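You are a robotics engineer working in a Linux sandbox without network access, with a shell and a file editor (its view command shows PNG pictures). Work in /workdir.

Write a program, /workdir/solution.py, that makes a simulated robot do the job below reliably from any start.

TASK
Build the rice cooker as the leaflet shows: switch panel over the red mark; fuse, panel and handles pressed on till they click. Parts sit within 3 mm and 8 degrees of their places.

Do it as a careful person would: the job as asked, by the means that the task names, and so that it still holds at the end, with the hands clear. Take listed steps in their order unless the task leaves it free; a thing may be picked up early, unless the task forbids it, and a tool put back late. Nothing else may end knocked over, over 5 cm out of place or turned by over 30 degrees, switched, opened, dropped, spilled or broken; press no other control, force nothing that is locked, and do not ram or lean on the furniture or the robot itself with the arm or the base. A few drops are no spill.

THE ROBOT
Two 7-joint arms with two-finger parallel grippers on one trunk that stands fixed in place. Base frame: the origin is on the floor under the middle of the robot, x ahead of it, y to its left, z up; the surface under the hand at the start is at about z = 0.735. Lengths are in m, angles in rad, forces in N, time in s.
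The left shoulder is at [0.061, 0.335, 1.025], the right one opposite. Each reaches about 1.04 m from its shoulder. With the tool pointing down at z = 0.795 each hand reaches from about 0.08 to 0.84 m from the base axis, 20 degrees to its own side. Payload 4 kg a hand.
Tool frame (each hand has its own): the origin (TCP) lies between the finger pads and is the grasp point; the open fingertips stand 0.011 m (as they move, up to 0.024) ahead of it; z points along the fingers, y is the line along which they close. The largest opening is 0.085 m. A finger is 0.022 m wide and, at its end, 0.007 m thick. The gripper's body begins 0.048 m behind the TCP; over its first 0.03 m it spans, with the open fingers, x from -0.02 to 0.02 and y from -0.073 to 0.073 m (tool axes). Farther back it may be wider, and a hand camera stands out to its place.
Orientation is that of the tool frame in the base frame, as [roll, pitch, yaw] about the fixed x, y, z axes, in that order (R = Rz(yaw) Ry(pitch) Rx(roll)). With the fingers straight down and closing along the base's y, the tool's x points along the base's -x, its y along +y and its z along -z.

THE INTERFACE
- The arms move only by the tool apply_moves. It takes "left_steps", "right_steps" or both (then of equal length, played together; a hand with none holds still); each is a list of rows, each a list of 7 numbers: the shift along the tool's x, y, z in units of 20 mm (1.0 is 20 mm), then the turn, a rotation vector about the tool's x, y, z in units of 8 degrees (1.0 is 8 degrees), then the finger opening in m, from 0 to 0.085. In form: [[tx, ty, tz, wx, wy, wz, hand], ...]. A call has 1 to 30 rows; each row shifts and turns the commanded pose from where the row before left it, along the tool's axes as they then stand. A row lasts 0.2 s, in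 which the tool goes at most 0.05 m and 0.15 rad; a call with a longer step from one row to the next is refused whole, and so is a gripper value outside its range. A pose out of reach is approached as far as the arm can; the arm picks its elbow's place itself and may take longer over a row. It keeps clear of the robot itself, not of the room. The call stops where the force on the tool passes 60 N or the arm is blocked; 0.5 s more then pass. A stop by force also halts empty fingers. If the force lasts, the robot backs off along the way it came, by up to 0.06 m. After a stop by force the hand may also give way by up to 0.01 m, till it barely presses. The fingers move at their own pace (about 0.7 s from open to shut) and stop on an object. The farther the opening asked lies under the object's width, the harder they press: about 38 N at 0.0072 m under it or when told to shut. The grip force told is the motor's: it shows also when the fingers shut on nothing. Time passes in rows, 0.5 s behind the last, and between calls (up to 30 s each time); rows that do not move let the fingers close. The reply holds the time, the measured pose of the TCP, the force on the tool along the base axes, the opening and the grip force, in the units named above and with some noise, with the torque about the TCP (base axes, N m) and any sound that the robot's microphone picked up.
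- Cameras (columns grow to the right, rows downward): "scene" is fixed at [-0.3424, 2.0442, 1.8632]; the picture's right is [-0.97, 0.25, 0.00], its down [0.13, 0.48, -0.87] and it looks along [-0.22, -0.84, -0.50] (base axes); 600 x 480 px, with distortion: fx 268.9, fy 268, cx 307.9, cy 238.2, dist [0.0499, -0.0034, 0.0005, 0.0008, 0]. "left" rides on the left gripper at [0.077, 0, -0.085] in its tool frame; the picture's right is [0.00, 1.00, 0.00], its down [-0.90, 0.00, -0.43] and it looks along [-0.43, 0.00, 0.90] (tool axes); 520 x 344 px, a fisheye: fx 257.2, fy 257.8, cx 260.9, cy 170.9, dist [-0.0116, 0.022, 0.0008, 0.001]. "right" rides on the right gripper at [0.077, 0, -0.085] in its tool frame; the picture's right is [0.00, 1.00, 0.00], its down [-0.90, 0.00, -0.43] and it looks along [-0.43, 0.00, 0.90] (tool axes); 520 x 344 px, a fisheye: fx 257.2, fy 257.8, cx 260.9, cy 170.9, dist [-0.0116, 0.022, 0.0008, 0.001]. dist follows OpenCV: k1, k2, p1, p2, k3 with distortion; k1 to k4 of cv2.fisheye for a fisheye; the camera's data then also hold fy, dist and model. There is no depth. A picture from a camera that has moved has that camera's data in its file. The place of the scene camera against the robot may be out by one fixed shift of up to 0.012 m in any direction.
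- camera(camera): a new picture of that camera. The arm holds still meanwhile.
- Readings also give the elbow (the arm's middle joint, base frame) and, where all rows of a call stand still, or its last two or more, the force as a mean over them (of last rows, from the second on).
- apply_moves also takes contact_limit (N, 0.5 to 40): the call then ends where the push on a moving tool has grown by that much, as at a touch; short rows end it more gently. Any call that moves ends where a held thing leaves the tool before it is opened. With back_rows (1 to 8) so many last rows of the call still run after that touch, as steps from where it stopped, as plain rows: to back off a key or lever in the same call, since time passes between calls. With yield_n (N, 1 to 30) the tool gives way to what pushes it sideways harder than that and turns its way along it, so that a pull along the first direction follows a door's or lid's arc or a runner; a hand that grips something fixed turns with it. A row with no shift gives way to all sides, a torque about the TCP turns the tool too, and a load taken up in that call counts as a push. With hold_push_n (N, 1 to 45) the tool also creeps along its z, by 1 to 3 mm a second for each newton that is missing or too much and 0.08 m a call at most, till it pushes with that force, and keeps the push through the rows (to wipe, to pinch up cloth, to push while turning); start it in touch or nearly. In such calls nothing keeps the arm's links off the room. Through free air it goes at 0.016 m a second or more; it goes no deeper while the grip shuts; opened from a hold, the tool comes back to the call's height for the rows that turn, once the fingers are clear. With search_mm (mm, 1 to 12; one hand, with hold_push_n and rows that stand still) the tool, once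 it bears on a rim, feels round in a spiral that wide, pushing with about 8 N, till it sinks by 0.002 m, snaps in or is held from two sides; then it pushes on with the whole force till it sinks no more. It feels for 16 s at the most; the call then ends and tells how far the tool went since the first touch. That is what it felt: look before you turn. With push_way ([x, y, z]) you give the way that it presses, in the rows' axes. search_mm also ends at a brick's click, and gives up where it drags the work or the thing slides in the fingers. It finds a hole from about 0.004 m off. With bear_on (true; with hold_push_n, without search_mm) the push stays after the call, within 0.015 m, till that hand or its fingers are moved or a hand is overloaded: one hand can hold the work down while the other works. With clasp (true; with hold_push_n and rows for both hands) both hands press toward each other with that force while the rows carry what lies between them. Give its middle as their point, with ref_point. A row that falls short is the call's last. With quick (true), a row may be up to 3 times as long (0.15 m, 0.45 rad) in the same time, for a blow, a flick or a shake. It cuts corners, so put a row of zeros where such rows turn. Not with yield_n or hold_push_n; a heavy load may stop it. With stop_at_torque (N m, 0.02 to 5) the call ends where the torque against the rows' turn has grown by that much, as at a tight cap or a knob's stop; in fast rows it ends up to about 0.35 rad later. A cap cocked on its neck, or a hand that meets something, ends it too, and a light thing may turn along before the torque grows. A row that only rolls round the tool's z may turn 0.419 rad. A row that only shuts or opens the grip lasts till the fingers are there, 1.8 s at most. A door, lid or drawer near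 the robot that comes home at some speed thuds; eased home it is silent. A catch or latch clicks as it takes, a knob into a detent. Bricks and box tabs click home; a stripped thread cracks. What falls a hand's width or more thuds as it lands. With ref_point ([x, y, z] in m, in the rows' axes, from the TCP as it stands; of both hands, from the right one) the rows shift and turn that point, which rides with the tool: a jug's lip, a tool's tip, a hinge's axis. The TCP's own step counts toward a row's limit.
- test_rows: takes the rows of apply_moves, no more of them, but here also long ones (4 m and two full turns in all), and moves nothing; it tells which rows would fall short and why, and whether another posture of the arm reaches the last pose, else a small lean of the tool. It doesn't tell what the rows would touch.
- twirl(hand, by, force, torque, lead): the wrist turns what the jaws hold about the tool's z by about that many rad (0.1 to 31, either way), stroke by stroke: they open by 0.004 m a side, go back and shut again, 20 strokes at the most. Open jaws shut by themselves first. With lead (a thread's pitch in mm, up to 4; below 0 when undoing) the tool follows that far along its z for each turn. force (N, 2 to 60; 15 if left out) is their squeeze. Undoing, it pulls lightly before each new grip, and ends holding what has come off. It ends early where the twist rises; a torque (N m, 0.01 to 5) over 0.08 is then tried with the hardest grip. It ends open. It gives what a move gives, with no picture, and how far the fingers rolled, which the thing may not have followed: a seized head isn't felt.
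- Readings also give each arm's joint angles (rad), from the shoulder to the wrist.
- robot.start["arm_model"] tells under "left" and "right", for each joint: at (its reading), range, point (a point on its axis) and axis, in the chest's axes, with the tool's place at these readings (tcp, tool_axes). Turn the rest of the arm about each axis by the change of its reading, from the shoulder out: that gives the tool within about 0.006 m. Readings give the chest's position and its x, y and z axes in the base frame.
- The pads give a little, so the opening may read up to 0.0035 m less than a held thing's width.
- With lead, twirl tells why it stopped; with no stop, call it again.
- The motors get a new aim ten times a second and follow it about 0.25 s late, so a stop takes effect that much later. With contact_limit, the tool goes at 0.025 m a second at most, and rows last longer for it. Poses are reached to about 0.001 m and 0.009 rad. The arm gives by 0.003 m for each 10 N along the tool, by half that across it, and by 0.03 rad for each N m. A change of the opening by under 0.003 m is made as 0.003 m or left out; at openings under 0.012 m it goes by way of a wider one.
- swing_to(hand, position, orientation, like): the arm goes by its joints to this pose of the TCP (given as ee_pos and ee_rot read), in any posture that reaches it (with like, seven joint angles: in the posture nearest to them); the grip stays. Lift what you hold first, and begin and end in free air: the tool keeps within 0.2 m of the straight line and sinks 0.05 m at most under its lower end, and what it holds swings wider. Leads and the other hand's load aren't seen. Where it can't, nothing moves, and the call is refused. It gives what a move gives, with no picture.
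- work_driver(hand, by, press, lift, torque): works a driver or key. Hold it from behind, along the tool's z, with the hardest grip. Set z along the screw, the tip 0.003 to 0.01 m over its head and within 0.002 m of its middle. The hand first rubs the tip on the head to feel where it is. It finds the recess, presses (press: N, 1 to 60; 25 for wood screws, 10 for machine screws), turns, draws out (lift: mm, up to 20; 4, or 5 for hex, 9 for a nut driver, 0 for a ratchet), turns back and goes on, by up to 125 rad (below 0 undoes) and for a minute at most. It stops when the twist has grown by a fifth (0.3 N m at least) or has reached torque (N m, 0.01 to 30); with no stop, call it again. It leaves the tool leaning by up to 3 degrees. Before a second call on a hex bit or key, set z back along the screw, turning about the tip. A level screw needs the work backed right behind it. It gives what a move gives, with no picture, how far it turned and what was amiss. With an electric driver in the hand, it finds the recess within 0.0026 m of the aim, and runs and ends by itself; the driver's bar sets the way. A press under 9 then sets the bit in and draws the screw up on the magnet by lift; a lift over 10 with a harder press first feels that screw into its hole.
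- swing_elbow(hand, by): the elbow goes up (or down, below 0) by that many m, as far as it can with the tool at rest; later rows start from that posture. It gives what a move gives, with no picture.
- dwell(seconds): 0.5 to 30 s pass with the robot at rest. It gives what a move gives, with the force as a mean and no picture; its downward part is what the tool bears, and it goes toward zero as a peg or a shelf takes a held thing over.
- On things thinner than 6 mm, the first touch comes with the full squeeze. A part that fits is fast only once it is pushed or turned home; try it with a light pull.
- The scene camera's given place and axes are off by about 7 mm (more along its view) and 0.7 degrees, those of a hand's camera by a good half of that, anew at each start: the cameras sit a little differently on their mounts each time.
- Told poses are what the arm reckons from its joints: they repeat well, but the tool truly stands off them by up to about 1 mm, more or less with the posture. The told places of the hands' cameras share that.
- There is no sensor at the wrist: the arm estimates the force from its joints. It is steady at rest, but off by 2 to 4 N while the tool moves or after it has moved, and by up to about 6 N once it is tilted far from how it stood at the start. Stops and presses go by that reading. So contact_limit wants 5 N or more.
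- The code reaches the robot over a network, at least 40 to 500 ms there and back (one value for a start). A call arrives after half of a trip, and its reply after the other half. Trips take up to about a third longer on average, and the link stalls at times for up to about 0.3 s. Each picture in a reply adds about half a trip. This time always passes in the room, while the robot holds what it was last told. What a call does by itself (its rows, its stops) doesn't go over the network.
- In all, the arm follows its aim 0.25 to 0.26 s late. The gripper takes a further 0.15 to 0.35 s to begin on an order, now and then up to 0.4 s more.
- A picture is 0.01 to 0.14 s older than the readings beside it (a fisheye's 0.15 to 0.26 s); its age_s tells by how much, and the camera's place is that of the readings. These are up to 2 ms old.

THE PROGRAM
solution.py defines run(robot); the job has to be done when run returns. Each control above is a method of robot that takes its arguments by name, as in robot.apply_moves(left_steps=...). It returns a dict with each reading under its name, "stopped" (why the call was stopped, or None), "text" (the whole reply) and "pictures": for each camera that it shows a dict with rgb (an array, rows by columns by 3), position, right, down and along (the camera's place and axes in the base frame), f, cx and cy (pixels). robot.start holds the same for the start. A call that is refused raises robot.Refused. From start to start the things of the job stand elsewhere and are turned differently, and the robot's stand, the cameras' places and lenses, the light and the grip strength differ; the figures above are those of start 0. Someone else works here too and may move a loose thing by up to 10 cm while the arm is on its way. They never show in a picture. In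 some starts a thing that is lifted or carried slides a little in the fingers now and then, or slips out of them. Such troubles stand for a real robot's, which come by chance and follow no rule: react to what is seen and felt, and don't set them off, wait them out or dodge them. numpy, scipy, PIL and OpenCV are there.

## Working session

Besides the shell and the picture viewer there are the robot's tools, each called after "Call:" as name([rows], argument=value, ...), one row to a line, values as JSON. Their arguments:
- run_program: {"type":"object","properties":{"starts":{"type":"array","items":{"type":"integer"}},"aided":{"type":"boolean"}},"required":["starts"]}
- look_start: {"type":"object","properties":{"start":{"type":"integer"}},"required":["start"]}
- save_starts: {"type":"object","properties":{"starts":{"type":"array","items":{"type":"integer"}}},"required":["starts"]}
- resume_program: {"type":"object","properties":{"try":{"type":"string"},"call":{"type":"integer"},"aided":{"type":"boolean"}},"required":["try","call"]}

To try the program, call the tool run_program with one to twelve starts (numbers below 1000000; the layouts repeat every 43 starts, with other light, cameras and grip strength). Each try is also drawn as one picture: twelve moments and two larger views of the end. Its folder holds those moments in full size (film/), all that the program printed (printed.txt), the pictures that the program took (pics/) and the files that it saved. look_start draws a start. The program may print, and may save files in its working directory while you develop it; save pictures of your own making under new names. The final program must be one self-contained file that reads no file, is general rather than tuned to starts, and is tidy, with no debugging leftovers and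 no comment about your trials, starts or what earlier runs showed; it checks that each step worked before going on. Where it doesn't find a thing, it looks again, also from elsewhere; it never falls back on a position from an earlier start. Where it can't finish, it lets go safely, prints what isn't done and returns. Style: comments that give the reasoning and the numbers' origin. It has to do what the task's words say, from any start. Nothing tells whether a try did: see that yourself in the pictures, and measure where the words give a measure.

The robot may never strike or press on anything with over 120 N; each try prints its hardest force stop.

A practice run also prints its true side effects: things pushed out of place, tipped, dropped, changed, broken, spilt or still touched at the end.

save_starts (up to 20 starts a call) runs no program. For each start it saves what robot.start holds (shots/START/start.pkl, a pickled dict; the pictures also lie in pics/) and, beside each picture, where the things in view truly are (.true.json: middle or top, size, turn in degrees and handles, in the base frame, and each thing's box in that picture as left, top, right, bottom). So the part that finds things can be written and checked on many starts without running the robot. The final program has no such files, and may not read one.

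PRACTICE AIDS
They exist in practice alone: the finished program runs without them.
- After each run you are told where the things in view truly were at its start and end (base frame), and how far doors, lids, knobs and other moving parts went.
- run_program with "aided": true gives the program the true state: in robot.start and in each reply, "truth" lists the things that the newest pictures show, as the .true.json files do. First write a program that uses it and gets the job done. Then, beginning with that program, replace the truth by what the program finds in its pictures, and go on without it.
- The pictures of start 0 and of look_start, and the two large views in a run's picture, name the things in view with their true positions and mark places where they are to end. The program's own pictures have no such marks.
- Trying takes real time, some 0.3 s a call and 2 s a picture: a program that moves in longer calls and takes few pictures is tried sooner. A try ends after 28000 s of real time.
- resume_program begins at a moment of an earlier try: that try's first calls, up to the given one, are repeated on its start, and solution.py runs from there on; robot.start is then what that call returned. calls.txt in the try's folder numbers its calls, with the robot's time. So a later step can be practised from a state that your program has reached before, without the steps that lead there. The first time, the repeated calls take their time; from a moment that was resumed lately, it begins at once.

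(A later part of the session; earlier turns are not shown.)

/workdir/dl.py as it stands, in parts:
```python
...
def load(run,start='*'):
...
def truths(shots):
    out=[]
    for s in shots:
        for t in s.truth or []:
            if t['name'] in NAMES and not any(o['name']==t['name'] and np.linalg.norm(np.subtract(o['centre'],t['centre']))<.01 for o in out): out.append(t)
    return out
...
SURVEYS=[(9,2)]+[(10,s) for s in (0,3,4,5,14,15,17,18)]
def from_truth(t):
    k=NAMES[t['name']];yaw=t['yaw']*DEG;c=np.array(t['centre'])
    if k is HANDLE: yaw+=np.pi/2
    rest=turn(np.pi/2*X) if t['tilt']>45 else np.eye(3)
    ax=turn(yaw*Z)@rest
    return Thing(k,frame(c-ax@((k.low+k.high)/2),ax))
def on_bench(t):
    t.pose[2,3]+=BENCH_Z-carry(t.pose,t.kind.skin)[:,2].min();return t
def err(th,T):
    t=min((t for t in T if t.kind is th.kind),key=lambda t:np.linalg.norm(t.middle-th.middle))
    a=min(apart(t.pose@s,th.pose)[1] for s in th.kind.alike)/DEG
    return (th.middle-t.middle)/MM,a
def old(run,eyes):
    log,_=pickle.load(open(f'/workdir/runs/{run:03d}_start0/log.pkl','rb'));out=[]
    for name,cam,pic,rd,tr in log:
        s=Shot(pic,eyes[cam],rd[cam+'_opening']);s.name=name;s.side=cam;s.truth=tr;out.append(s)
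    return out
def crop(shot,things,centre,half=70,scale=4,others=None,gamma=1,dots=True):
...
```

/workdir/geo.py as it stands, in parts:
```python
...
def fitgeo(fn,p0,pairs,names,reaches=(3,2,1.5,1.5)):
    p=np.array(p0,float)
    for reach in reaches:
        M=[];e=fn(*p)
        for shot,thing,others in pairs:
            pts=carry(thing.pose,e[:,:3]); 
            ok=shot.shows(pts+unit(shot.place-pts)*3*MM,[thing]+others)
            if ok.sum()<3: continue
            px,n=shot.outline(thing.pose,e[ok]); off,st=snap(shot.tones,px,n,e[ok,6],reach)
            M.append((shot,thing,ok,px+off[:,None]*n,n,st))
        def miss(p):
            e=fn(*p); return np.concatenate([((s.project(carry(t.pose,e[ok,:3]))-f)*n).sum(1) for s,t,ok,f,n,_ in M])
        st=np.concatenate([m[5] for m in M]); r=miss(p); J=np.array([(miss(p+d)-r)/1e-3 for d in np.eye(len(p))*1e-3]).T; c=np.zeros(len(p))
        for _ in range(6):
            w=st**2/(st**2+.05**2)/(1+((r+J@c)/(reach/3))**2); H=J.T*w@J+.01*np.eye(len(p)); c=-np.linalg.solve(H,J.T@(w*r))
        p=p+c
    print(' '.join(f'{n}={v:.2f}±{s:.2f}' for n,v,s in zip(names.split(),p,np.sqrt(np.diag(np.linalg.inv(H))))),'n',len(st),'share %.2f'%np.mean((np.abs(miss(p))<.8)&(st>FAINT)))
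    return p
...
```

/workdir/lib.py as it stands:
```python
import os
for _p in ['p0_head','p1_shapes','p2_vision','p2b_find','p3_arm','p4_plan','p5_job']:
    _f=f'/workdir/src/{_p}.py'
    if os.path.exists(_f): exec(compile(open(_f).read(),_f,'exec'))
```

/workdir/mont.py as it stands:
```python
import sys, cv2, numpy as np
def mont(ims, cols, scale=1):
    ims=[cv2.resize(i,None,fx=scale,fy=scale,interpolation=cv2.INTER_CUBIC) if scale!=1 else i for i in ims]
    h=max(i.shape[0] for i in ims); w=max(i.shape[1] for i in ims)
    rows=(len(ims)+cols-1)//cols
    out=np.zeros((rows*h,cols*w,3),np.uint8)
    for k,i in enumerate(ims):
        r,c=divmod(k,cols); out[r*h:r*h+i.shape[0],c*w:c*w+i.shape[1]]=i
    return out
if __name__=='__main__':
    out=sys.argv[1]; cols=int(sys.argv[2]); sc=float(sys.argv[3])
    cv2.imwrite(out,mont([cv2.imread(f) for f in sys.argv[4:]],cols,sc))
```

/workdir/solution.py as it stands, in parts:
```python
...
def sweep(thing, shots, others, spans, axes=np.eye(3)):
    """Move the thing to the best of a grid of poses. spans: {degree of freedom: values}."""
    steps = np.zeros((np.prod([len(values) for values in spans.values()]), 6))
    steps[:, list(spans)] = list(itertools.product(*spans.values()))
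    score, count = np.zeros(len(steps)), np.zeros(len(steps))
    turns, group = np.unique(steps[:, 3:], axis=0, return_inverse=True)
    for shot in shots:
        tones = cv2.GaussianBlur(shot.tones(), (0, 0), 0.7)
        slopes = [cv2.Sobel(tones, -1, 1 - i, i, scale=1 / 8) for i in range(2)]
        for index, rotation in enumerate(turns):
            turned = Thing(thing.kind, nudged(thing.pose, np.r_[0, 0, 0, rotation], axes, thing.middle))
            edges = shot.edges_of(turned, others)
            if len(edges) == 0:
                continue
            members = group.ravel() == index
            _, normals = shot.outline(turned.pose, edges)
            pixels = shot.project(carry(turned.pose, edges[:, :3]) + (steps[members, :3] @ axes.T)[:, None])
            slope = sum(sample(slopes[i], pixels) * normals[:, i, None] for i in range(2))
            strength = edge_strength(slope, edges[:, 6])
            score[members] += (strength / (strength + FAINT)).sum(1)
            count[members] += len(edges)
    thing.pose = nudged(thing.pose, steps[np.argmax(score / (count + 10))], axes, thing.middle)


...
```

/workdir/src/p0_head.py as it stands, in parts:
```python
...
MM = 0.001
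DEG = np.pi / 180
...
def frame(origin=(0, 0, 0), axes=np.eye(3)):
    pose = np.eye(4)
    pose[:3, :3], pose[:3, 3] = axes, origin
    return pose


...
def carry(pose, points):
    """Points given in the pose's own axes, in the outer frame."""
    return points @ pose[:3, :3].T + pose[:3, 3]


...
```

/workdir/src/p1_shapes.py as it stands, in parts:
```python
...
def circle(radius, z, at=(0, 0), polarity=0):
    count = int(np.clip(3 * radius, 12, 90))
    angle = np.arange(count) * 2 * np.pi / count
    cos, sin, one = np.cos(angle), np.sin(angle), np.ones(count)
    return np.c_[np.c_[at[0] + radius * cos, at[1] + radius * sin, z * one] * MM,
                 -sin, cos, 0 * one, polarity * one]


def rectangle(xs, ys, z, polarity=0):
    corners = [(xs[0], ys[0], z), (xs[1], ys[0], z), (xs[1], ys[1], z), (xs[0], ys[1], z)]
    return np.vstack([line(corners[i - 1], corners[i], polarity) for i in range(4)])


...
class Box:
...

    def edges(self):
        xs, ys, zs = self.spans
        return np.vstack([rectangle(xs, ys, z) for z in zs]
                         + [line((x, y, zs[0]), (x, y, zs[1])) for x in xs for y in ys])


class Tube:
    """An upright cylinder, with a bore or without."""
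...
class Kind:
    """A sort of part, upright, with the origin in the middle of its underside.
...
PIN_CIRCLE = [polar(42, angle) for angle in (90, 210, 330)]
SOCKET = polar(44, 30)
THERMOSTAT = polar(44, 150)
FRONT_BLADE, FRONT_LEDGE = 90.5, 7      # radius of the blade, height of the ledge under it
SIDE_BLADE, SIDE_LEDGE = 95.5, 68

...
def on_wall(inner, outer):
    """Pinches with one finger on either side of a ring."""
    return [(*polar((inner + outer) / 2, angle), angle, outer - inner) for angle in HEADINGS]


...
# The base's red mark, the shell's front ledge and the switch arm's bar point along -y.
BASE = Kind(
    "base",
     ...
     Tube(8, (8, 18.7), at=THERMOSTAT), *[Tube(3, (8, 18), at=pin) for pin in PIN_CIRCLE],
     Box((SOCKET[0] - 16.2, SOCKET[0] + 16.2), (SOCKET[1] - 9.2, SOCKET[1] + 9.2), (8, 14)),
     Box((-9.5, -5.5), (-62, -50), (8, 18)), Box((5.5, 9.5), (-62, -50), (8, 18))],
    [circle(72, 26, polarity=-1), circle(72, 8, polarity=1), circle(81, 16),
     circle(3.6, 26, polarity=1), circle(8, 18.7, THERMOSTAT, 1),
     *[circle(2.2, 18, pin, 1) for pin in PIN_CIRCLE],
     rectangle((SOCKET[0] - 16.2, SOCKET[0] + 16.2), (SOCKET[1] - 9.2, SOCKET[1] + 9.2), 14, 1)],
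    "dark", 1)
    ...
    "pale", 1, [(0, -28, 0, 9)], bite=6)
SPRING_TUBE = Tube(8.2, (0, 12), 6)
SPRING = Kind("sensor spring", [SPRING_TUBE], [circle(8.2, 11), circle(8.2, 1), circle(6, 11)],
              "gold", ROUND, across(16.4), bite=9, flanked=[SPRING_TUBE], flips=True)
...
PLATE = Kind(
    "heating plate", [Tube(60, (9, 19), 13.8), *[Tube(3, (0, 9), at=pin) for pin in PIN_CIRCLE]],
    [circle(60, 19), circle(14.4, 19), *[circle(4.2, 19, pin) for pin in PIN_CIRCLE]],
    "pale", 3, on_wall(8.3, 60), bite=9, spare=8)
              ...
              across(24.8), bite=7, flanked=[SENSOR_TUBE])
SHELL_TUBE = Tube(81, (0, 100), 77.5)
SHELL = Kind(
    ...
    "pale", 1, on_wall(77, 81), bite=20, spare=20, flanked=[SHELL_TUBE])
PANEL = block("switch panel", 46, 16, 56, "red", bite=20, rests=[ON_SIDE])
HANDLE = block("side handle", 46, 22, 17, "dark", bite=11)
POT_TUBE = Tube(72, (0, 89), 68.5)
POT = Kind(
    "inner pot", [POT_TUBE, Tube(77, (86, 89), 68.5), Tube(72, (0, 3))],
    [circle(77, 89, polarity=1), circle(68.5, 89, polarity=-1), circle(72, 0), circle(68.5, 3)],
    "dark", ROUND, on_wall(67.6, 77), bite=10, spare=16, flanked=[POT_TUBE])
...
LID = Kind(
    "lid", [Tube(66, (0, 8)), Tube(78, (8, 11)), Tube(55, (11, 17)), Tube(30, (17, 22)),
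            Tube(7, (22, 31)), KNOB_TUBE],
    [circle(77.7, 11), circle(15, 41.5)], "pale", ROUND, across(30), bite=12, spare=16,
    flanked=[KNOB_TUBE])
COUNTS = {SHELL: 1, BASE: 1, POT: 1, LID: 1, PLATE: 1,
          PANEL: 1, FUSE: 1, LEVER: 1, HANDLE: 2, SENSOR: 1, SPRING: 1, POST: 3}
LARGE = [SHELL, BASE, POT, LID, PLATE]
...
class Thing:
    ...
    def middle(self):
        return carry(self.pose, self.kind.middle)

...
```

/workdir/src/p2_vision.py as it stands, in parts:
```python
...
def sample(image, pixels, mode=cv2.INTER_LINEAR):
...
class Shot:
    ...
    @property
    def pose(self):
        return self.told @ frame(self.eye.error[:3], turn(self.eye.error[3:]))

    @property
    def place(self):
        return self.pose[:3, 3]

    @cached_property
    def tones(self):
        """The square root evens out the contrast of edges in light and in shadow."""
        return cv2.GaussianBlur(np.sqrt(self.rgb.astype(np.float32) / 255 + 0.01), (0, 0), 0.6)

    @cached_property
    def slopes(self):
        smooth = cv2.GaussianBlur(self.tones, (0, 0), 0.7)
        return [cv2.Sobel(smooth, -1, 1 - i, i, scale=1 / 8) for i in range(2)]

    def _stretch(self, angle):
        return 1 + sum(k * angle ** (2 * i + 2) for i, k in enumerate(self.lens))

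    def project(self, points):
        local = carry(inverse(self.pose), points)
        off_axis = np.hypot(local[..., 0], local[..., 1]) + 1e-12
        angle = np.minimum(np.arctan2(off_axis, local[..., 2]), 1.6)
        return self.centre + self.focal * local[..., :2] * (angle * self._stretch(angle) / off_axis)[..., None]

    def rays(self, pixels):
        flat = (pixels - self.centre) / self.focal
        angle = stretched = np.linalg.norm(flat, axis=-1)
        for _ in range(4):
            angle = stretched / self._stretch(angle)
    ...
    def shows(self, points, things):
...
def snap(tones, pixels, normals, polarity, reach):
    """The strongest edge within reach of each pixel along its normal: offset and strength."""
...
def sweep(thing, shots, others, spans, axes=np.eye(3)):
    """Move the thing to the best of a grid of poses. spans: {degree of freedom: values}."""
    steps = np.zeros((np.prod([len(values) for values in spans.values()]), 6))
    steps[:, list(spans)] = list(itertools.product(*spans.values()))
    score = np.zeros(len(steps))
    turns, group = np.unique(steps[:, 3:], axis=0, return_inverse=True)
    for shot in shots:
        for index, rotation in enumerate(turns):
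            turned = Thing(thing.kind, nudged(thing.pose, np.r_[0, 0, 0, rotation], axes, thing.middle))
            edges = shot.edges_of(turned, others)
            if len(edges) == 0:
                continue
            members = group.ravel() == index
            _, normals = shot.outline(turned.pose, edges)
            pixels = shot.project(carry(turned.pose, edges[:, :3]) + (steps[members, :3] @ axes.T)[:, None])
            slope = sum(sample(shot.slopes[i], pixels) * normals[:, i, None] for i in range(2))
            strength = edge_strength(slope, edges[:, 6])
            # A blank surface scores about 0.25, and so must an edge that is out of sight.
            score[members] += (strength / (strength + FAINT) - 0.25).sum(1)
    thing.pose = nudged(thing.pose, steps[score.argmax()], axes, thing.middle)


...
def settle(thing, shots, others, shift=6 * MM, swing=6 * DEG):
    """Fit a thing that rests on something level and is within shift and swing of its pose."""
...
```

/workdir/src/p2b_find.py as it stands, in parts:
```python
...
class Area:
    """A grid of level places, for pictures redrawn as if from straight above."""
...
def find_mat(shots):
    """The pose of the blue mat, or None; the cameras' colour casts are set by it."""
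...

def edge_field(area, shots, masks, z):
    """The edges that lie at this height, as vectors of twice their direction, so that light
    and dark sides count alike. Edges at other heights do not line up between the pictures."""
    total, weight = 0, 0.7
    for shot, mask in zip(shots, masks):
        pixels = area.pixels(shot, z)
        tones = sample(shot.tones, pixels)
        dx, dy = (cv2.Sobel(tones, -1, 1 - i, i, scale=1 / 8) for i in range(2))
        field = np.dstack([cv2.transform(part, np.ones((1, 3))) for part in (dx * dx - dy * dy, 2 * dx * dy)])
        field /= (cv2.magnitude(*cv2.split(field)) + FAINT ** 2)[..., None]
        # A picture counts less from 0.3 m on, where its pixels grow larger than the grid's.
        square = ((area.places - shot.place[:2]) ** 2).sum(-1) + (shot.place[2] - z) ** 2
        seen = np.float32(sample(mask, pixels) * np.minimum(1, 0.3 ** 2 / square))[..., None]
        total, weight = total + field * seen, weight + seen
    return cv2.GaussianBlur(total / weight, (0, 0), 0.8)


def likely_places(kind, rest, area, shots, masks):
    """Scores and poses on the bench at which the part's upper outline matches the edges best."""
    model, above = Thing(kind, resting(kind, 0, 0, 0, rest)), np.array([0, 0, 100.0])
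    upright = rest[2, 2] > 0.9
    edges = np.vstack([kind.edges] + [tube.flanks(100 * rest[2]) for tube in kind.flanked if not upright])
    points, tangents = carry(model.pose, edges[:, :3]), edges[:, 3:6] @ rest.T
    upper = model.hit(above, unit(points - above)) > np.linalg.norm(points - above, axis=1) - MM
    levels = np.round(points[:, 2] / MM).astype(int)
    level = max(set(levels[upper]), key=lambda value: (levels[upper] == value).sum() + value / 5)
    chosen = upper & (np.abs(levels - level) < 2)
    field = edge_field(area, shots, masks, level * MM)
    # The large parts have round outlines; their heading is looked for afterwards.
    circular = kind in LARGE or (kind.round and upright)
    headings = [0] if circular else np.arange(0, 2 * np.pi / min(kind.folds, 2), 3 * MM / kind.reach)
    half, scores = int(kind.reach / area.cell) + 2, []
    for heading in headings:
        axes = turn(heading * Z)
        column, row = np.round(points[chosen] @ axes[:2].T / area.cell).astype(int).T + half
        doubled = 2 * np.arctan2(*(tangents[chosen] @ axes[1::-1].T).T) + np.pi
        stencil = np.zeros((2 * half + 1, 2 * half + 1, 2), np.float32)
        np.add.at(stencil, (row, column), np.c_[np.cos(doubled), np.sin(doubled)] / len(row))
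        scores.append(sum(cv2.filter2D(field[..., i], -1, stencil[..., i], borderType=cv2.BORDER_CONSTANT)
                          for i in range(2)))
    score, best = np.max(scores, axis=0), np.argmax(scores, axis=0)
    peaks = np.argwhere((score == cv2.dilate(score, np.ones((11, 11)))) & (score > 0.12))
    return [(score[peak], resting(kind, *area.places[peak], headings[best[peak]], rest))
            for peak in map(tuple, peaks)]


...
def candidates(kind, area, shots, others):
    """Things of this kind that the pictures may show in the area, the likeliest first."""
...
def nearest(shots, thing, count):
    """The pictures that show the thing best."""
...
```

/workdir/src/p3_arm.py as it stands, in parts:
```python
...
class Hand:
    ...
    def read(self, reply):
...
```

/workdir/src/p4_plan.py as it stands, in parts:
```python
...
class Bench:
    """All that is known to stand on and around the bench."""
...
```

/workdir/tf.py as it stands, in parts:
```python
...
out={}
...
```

```bash
cd /workdir && python - <<'EOF'
p='/workdir/src/p1_shapes.py'
s=open(p).read()
s=s.replace("FRONT_BLADE, FRONT_LEDGE = 90.5, 7 ","FRONT_BLADE, FRONT_LEDGE = 91.8, 6 ").replace("SIDE_BLADE, SIDE_LEDGE = 95.5, 68","SIDE_BLADE, SIDE_LEDGE = 95, 68")
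a=s.index('SHELL_TUBE =');b=s.index('PANEL = block')
s=s[:a]+'''SHELL_TUBE = Tube(81, (0, 100), 77)
LEDGES = [Box((-20.5, 20.5), (-100, -80), (0, FRONT_LEDGE)),
          *[Box((80 * s, 102 * s), (-15.3, 15.3), (SIDE_LEDGE - 4, SIDE_LEDGE)) for s in (-1, 1)]]
BLADES = [Box((-10, 10), (-FRONT_BLADE - 2, -FRONT_BLADE + 2), (FRONT_LEDGE, 20.6)),
          *[Box((SIDE_BLADE * s - 2.2, SIDE_BLADE * s + 2.2), (-10, 10), (SIDE_LEDGE, 78.6)) for s in (-1, 1)]]
SHELL = Kind(
    "shell", [SHELL_TUBE, *LEDGES, *BLADES],
    [circle(81, 100, polarity=1), circle(77, 99.7, polarity=-1), circle(81, 0), circle(77, 1),
     *[box.top(-1) for box in LEDGES], *[box.top(1) for box in BLADES]],
    "pale", 1, on_wall(76.2, 81), bite=20, spare=20, flanked=[SHELL_TUBE])
'''+s[b:]
s=s.replace('''    def edges(self):
        xs, ys, zs = self.spans
''','''    def top(self, polarity):
        xs, ys, zs = self.spans
        return rectangle(xs, ys, zs[1], polarity)

    def edges(self):
        xs, ys, zs = self.spans
''')
s=s.replace('''POT_TUBE = Tube(72, (0, 89), 68.5)''','''POT_TUBE = Tube(71.8, (7, 89), 68.7)''')
s=s.replace('''[POT_TUBE, Tube(77, (86, 89), 68.5), Tube(72, (0, 3))],
    [circle(77, 89, polarity=1), circle(68.5, 89, polarity=-1), circle(72, 0), circle(68.5, 3)],''','''[POT_TUBE, Tube(77, (86, 89.4), 68.7), Tube(69, (0, 10))],
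    [circle(77, 89.4, polarity=1), circle(68.7, 89, polarity=-1), circle(71.8, 7), circle(68.7, 10)],''')
s=s.replace('''[Tube(60, (9, 19), 13.8), *[Tube(3, (0, 9), at=pin) for pin in PIN_CIRCLE]],
    [circle(60, 19), circle(14.4, 19),''','''[Tube(60, (11, 19), 13.8), *[Tube(3, (0, 11), at=pin) for pin in PIN_CIRCLE]],
    [circle(60, 19), circle(60.2, 11), circle(14.1, 18.7),''')
s=s.replace("[circle(77.7, 11), circle(15, 41.5)]","[circle(78, 10.6), circle(15.3, 42)]")
s=s.replace("Tube(66, (0, 8)), Tube(78, (8, 11))","Tube(66, (0, 8)), Tube(78, (8, 10.6))").replace("Tube(55, (11, 17))","Tube(55, (10, 17))")
s=s.replace('''     Box((SOCKET[0] - 16.2, SOCKET[0] + 16.2), (SOCKET[1] - 9.2, SOCKET[1] + 9.2), (8, 14)),
''','''     SOCKET_BOX,
''').replace('''     *[circle(2.2, 18, pin, 1) for pin in PIN_CIRCLE],
     rectangle((SOCKET[0] - 16.2, SOCKET[0] + 16.2), (SOCKET[1] - 9.2, SOCKET[1] + 9.2), 14, 1)],''','''     *[circle(2.2, 18, pin, 1) for pin in PIN_CIRCLE], SOCKET_BOX.top(1)],''')
s=s.replace('BASE = Kind(','SOCKET_BOX = Box((SOCKET[0] - 16.4, SOCKET[0] + 16.4), (SOCKET[1] - 9.4, SOCKET[1] + 9.4), (8, 14))\nBASE = Kind(')
s=s.replace("[circle(72, 26, polarity=-1), circle(72, 8, polarity=1), circle(81, 16),","[circle(72, 25.7, polarity=-1), circle(72, 8.4, polarity=1), circle(81, 15.7),")
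open(p,'w').write(s)
EOF
cat > tf2.py <<'EOF'
from dl import *
import sys
cal=pickle.load(open('cal.pkl','rb'))
for run,st in SURVEYS:
    L,shots=load(run,st); mat=find_mat(shots[:2]); bench=Bench(mat,[])
    T=[on_bench(from_truth(t)) for t in truths(shots)]
    for s,e in zip(shots,cal[st][0]): s.eye.error=e
    bench.things=[Thing(k,p) for k,p in zip(LARGE,cal[st][1])]
    area=Area(mat[:2,3]-(.38,.38),mat[:2,3]+(.22,.38),1.5*MM)
    print('start',st)
    for k in list(COUNTS)[5:]:
        t0=time.time();out=[];oth=bench.things+bench.furniture;good=[]
        for th in itertools.islice(candidates(k,area,shots,oth),COUNTS[k]+2):
            fit=settle(th,nearest(shots,th,5),oth,3*MM,6*DEG); e,a=err(th,T)
            ok=np.linalg.norm(e)<5
            out.append(f"{fit.share:.2f}{'*' if ok else ' '}"+(f'({np.linalg.norm(e[:2]):.1f},{0 if k.round else a:.0f})' if ok else ''))
            if ok and (a<20 or k.round): good.append(th)
        bench.things+=good[:COUNTS[k]]
        print(f'  {k.name:14s}',' | '.join(out),f'{time.time()-t0:.1f}s')
EOF
python tf.py >/dev/null; python tf2.py
```

```text
start 2
  switch panel   0.80*(1.3,180) | 0.24  | 0.28  2.1s
  thermal fuse   0.88*(0.8,2) | 0.56*(0.6,90) | 0.23  1.3s
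  switch arm     0.76*(0.4,1) | 0.43  | 0.27  2.5s
  side handle    0.81*(0.6,0) | 0.81*(0.6,0) | 0.24  | 0.22  1.1s
  pot sensor     0.76*(1.8,0) | 0.30  | 0.37  0.5s
  sensor spring  0.58*(3.5,0) | 0.43  | 0.23  0.5s
  ceramic post   0.81*(1.3,0) | 0.82*(0.4,0) | 0.73*(0.4,0) | 0.25  0.6s
start 0
  switch panel   0.90*(0.7,180) 2.2s
  thermal fuse   0.90*(1.6,1) | 0.68*(1.7,90) | 0.31  1.1s
  switch arm     0.94*(0.6,1) | 0.53  | 0.28  2.4s
  side handle    0.90*(0.6,1) | 0.88*(1.3,0) | 0.26  | 0.31  1.0s
  pot sensor     0.84*(1.4,0) | 0.24  | 0.35  0.5s
  sensor spring  0.55*(2.9,0) | 0.39  | 0.45  0.5s
  ceramic post   0.89*(1.4,0) | 0.81*(0.8,0) | 0.76*(0.6,0) | 0.27  | 0.32  0.6s
start 3
  switch panel   0.64*(1.1,1) | 0.32  2.3s
  thermal fuse   0.81*(1.0,1) | 0.54*(0.5,90) | 0.47  1.0s
  switch arm     0.73*(1.8,1) | 0.28  | 0.42  2.5s
  side handle    0.79*(0.3,0) | 0.58*(0.9,1) | 0.25  | 0.26  1.1s
  pot sensor     0.64*(1.9,0) | 0.21  | 0.29  0.5s
  sensor spring  0.53*(1.6,0) | 0.49  | 0.43  0.6s
  ceramic post   0.61*(1.5,0) | 0.63*(1.7,0) | 0.74*(2.3,0) 0.6s
start 4
  switch panel   0.88*(1.0,0) | 0.18  2.3s
  thermal fuse   0.83*(2.4,2) | 0.74*(2.4,90) | 0.35  1.3s
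  switch arm     0.87*(0.8,0) | 0.50  | 0.48  2.6s
  side handle    0.85*(1.5,0) | 0.89*(0.5,1) | 0.35  | 0.22  1.1s
  pot sensor     0.80*(0.6,0) | 0.34  | 0.30  0.5s
  sensor spring  0.66*(3.2,0) | 0.47  | 0.50  0.6s
  ceramic post   0.87*(2.1,0) | 0.85*(2.3,0) | 0.88*(1.9,0) | 0.43  | 0.35  0.6s
start 5
  switch panel   0.73*(1.9,1) | 0.20  | 0.12  2.1s
  thermal fuse   0.84*(2.4,1) | 0.68*(2.5,90) | 0.36  1.3s
  switch arm     0.75*(2.1,2) | 0.48  | 0.32  2.6s
  side handle    0.93*(2.6,0) | 0.76*(0.9,1) | 0.30  | 0.22  1.1s
  pot sensor     0.68*(2.6,0) | 0.22  | 0.33  0.6s
  sensor spring  0.66*(2.1,0) | 0.38  0.7s
  ceramic post   0.63*(1.4,0) | 0.85*(1.9,0) | 0.73*(1.5,0) | 0.31  | 0.23  0.7s
start 14
  switch panel   0.83*(0.7,180) 2.4s
  thermal fuse   0.83*(1.0,2) | 0.64*(1.2,90) | 0.40  1.1s
  switch arm     0.87*(1.3,0) | 0.44  | 0.32  2.7s
  side handle    0.93*(1.1,1) | 0.92*(1.2,0) | 0.17  | 0.24  1.1s
  pot sensor     0.81*(0.7,0) | 0.29  | 0.27  0.5s
  sensor spring  0.79*(1.4,0) 0.6s
  ceramic post   0.91*(1.3,0) | 0.86*(0.7,0) | 0.81*(0.3,0) | 0.32  | 0.41  0.7s
start 15
  switch panel   0.87*(0.7,180) 2.3s
  thermal fuse   0.94*(1.1,0) | 0.49*(2.1,90) | 0.31  1.1s
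  switch arm     0.93*(0.9,0) | 0.44  | 0.46  2.6s
  side handle    0.93*(1.3,1) | 0.90*(0.7,0) | 0.29  | 0.24  1.1s
  pot sensor     0.83*(0.9,0) | 0.23  | 0.39  0.5s
  sensor spring  0.69*(1.3,0) | 0.41  | 0.40  0.6s
  ceramic post   0.82*(1.6,0) | 0.87*(1.8,0) | 0.87*(1.4,0) | 0.23  | 0.53  0.6s
start 17
  switch panel   0.93*(1.7,180) | 0.29  | 0.18  2.1s
  thermal fuse   0.90*(1.0,0) | 0.51*(2.2,90) | 0.41  1.1s
  switch arm     0.88*(0.5,1) | 0.45  | 0.31  2.8s
  side handle    0.87*(0.5,0) | 0.82*(0.5,1) | 0.33  | 0.35  1.2s
  pot sensor     0.87*(2.0,0) | 0.33  | 0.27  0.5s
  sensor spring  0.78*(0.4,0) | 0.41  | 0.37  0.6s
  ceramic post   0.78*(0.9,0) | 0.79*(0.8,0) | 0.89*(1.4,0) | 0.43  | 0.27  0.7s
start 18
  switch panel   0.79*(2.9,1) | 0.29  2.5s
  thermal fuse   0.87*(1.6,1) | 0.62*(2.2,90) | 0.33  1.1s
  switch arm     0.87*(0.3,0) | 0.32  | 0.34  2.6s
  side handle    0.83*(1.2,0) | 0.86*(1.5,0) | 0.31  | 0.28  1.2s
  pot sensor     0.75*(1.9,0) | 0.31  | 0.31  0.6s
  sensor spring  0.65*(2.7,0) | 0.36  0.6s
  ceramic post   0.75*(2.2,0) | 0.76*(2.8,0) | 0.74*(1.2,0) | 0.43  | 0.25  0.7s
```

```bash
cd /workdir && cat > tg.py <<'EOF'
from dl import *
L,shots=load(10,0); cal=pickle.load(open('cal0.pkl','rb'))
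eyes={'left':shots[0].eye,'right':shots[1].eye}
for s,e in zip(shots,cal[0]): s.eye.error=e
T=[on_bench(from_truth(t)) for t in truths(shots)]
O=old(5,eyes)+old(6,eyes)+shots
sp=[t for t in T if t.kind is SPRING][0]; sp.pose[:2,3]+=(.001,.0005)
c=sorted((np.linalg.norm(s.place-sp.middle),i) for i,s in enumerate(O) if s.shows(sp.middle[None],[])[0])
ims=[crop(O[i],[sp],sp.middle,20,8,dots=False) for d,i in c[:14:2]+c[-7:-2]]
L,shots=load(10,18); T=[on_bench(from_truth(t)) for t in truths(shots)];sp=[t for t in T if t.kind is SPRING][0]
ims+=[crop(s,[sp],sp.middle,20,8,dots=False) for s in nearest(shots,sp,6)]
cv2.imwrite('v/a.png',mont(ims,6))
EOF
python tg.py
```

```text
(no output)
```

View /workdir/v/a.png

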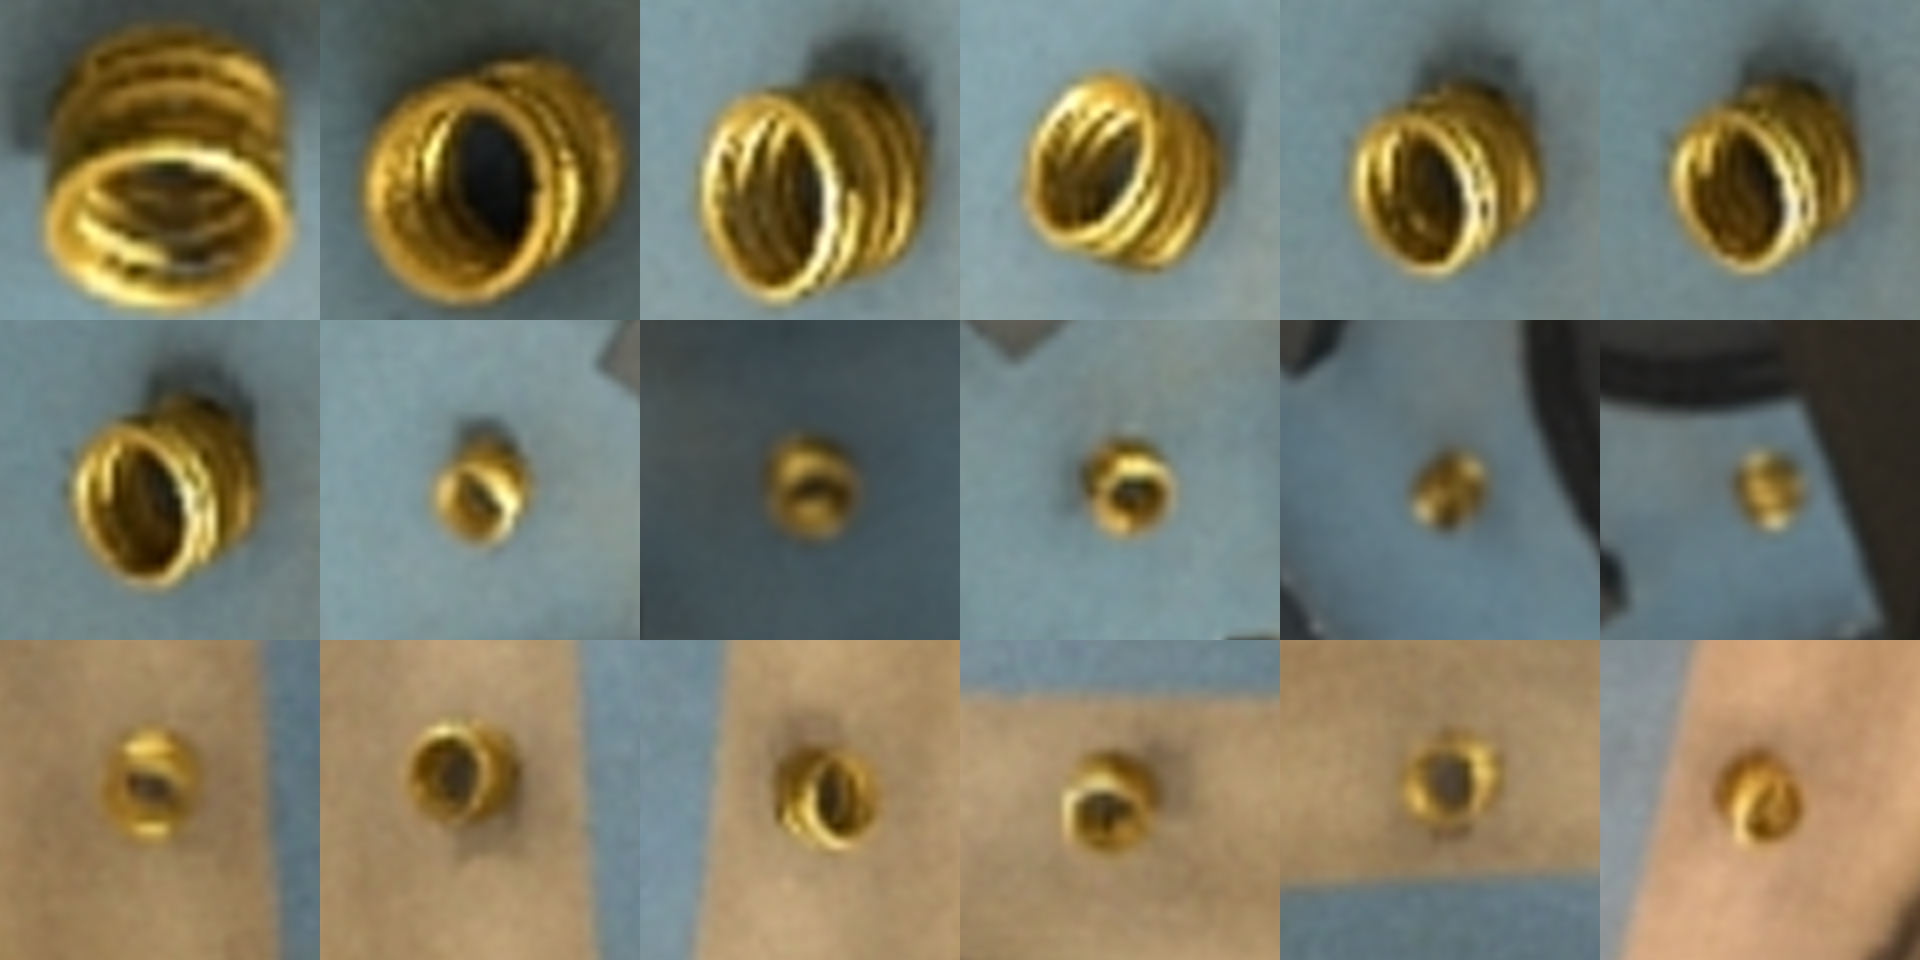

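```bash
cd /workdir && python - <<'EOF'
p='/workdir/src/p2_vision.py'
s=open(p).read()
a=s.index('    @cached_property\n    def tones');b=s.index('    def _stretch(')
s=s[:a]+'''    @cached_property
    def _light(self):
        """The square root evens out the contrast of edges in light and in shadow."""
        return cv2.GaussianBlur(np.sqrt(self.rgb.astype(np.float32) / 255 + 0.01), (0, 0), 0.6)

    @cached_property
    def _yellow(self):
        """The spring's coils glitter all over; only its hue shows where it ends."""
        _, green, blue = cv2.split(cv2.GaussianBlur(np.float32(self.rgb * self.eye.gain + 10), (0, 0), 0.6))
        return np.dstack([0.3 * np.clip(np.log(green / blue), 0.05, 0.6)] * 3)

    def tones(self, kind):
        """The picture in which to look for the edges of this kind of part."""
        return self._yellow if kind.colour == "gold" else self._light

'''+s[b:]
s=s.replace('''    for shot in shots:
        for index, rotation''','''    for shot in shots:
        smooth = cv2.GaussianBlur(shot.tones(thing.kind), (0, 0), 0.7)
        slopes = [cv2.Sobel(smooth, -1, 1 - i, i, scale=1 / 8) for i in range(2)]
        for index, rotation''').replace('sample(shot.slopes[i], pixels)','sample(slopes[i], pixels)').replace('snap(shot.tones, ','snap(shot.tones(thing.kind), ')
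open(p,'w').write(s)
p='/workdir/src/p2b_find.py'
s=open(p).read()
s=s.replace('def edge_field(area, shots, masks, z)','def edge_field(kind, area, shots, masks, z)').replace('sample(shot.tones, pixels)','sample(shot.tones(kind), pixels)').replace('field = edge_field(area','field = edge_field(kind, area')
open(p,'w').write(s)
p='/workdir/src/p1_shapes.py'
s=open(p).read()
s=s.replace('[circle(8.2, 11), circle(8.2, 1), circle(6, 11)],','[circle(8.4, z, polarity=1) for z in (1, 11.3)],').replace('Tube(8.2, (0, 12), 6)','Tube(8.3, (0, 12), 6)')
open(p,'w').write(s)
EOF
sed -i 's/snap(shot.tones,/snap(shot.tones(thing.kind),/' geo.py
cat > tg.py <<'EOF'
from geo import *
cal=pickle.load(open('cal.pkl','rb'))
for run,st in SURVEYS:
    L,shots=load(run,st); mat=find_mat(shots[:2]); bench=Bench(mat,[])
    T=[on_bench(from_truth(t)) for t in truths(shots)]
    for s,e in zip(shots,cal[st][0]): s.eye.error=e
    oth=[t for t in T if t.kind is not SPRING]+bench.furniture
    area=Area(mat[:2,3]-(.38,.38),mat[:2,3]+(.22,.38),1.5*MM)
    out=[]
    for th in itertools.islice(candidates(SPRING,area,shots,oth),3):
        fit=settle(th,nearest(shots,th,5),oth,3*MM,6*DEG); e,a=err(th,T); out.append(f'{fit.share:.2f} {e[:2].round(1)}')
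    print(st,out)
L,shots=load(10,0); find_mat(shots[:2]); cal=pickle.load(open('cal0.pkl','rb'))
eyes={'left':shots[0].eye,'right':shots[1].eye}
for s,e in zip(shots,cal[0]): s.eye.error=e
T=[on_bench(from_truth(t)) for t in truths(shots)]
O=old(5,eyes)+old(6,eyes)
for sp in T:
    if sp.kind in LARGE: continue
    oth=[t for t in T if t is not sp]
    c=[s for s in O if np.linalg.norm(s.place-sp.middle)<.22 and s.shows(carry(sp.pose,sp.kind.core),oth).mean()>.9]
    if not c: continue
    f=settle(sp,c,oth,3*MM); o=[]
    for s in c[:9]:
        t=Thing(sp.kind,frame((.003,-.002,0))@sp.pose); g=settle(t,[s],oth,8*MM); o.append(f'{g.share:.2f}:{np.linalg.norm(t.middle-sp.middle)/MM:.1f}')
    print(sp.kind.name,round(f.share,2),' '.join(o))
    if sp.kind is SPRING:
        cv2.imwrite('v/a.png',mont([crop(s,[sp],sp.middle,20,8) for s in c[:6]],6))
EOF
python tg.py
```

```text
2 ['0.61 [ 0.8 -0.1]']
0 ['0.76 [0.8 0.9]']
3 ['0.54 [-0.5  0.2]']
4 ['0.41 [1.9 0.4]']
5 ['0.50 [-2.4  1.3]']
14 ['0.60 [0.  1.6]']
15 ['0.50 [0.7 1. ]']
17 ['0.52 [ 1.8 -0. ]']
18 ['0.67 [-1.7  1.4]']
ceramic post 0.85 0.97:0.8 0.87:0.3
ceramic post 0.79 0.81:0.0
ceramic post 0.63 0.59:0.7 0.75:0.6 0.84:0.4 0.84:0.1 0.78:0.1 0.78:0.1 0.78:0.1 0.83:0.3 0.90:0.1
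switch arm 0.71 0.83:0.1 0.72:0.2 0.93:0.5 0.87:0.6
sensor spring 0.48 0.50:1.0 0.75:0.5 0.53:0.7 0.54:0.8 0.51:0.3 0.82:0.7 0.59:0.9 0.51:0.9 0.53:0.9
pot sensor 0.7 0.85:0.4 0.74:0.1 0.87:0.5
thermal fuse 0.77 0.76:0.4 0.95:0.5 0.78:0.1 0.83:0.3 0.69:0.8 0.96:0.3
switch panel 0.72 0.97:0.7 0.82:0.1 0.93:0.3 0.81:0.4 0.76:0.1 0.87:0.7 0.87:0.5
side handle 0.72 0.74:0.1 0.85:0.5 0.77:0.3
side handle 0.71 0.82:0.1 0.73:0.6 0.81:0.9 0.86:0.1 0.85:0.1 0.82:0.1 0.79:0.1 0.75:0.1 0.75:0.2
```

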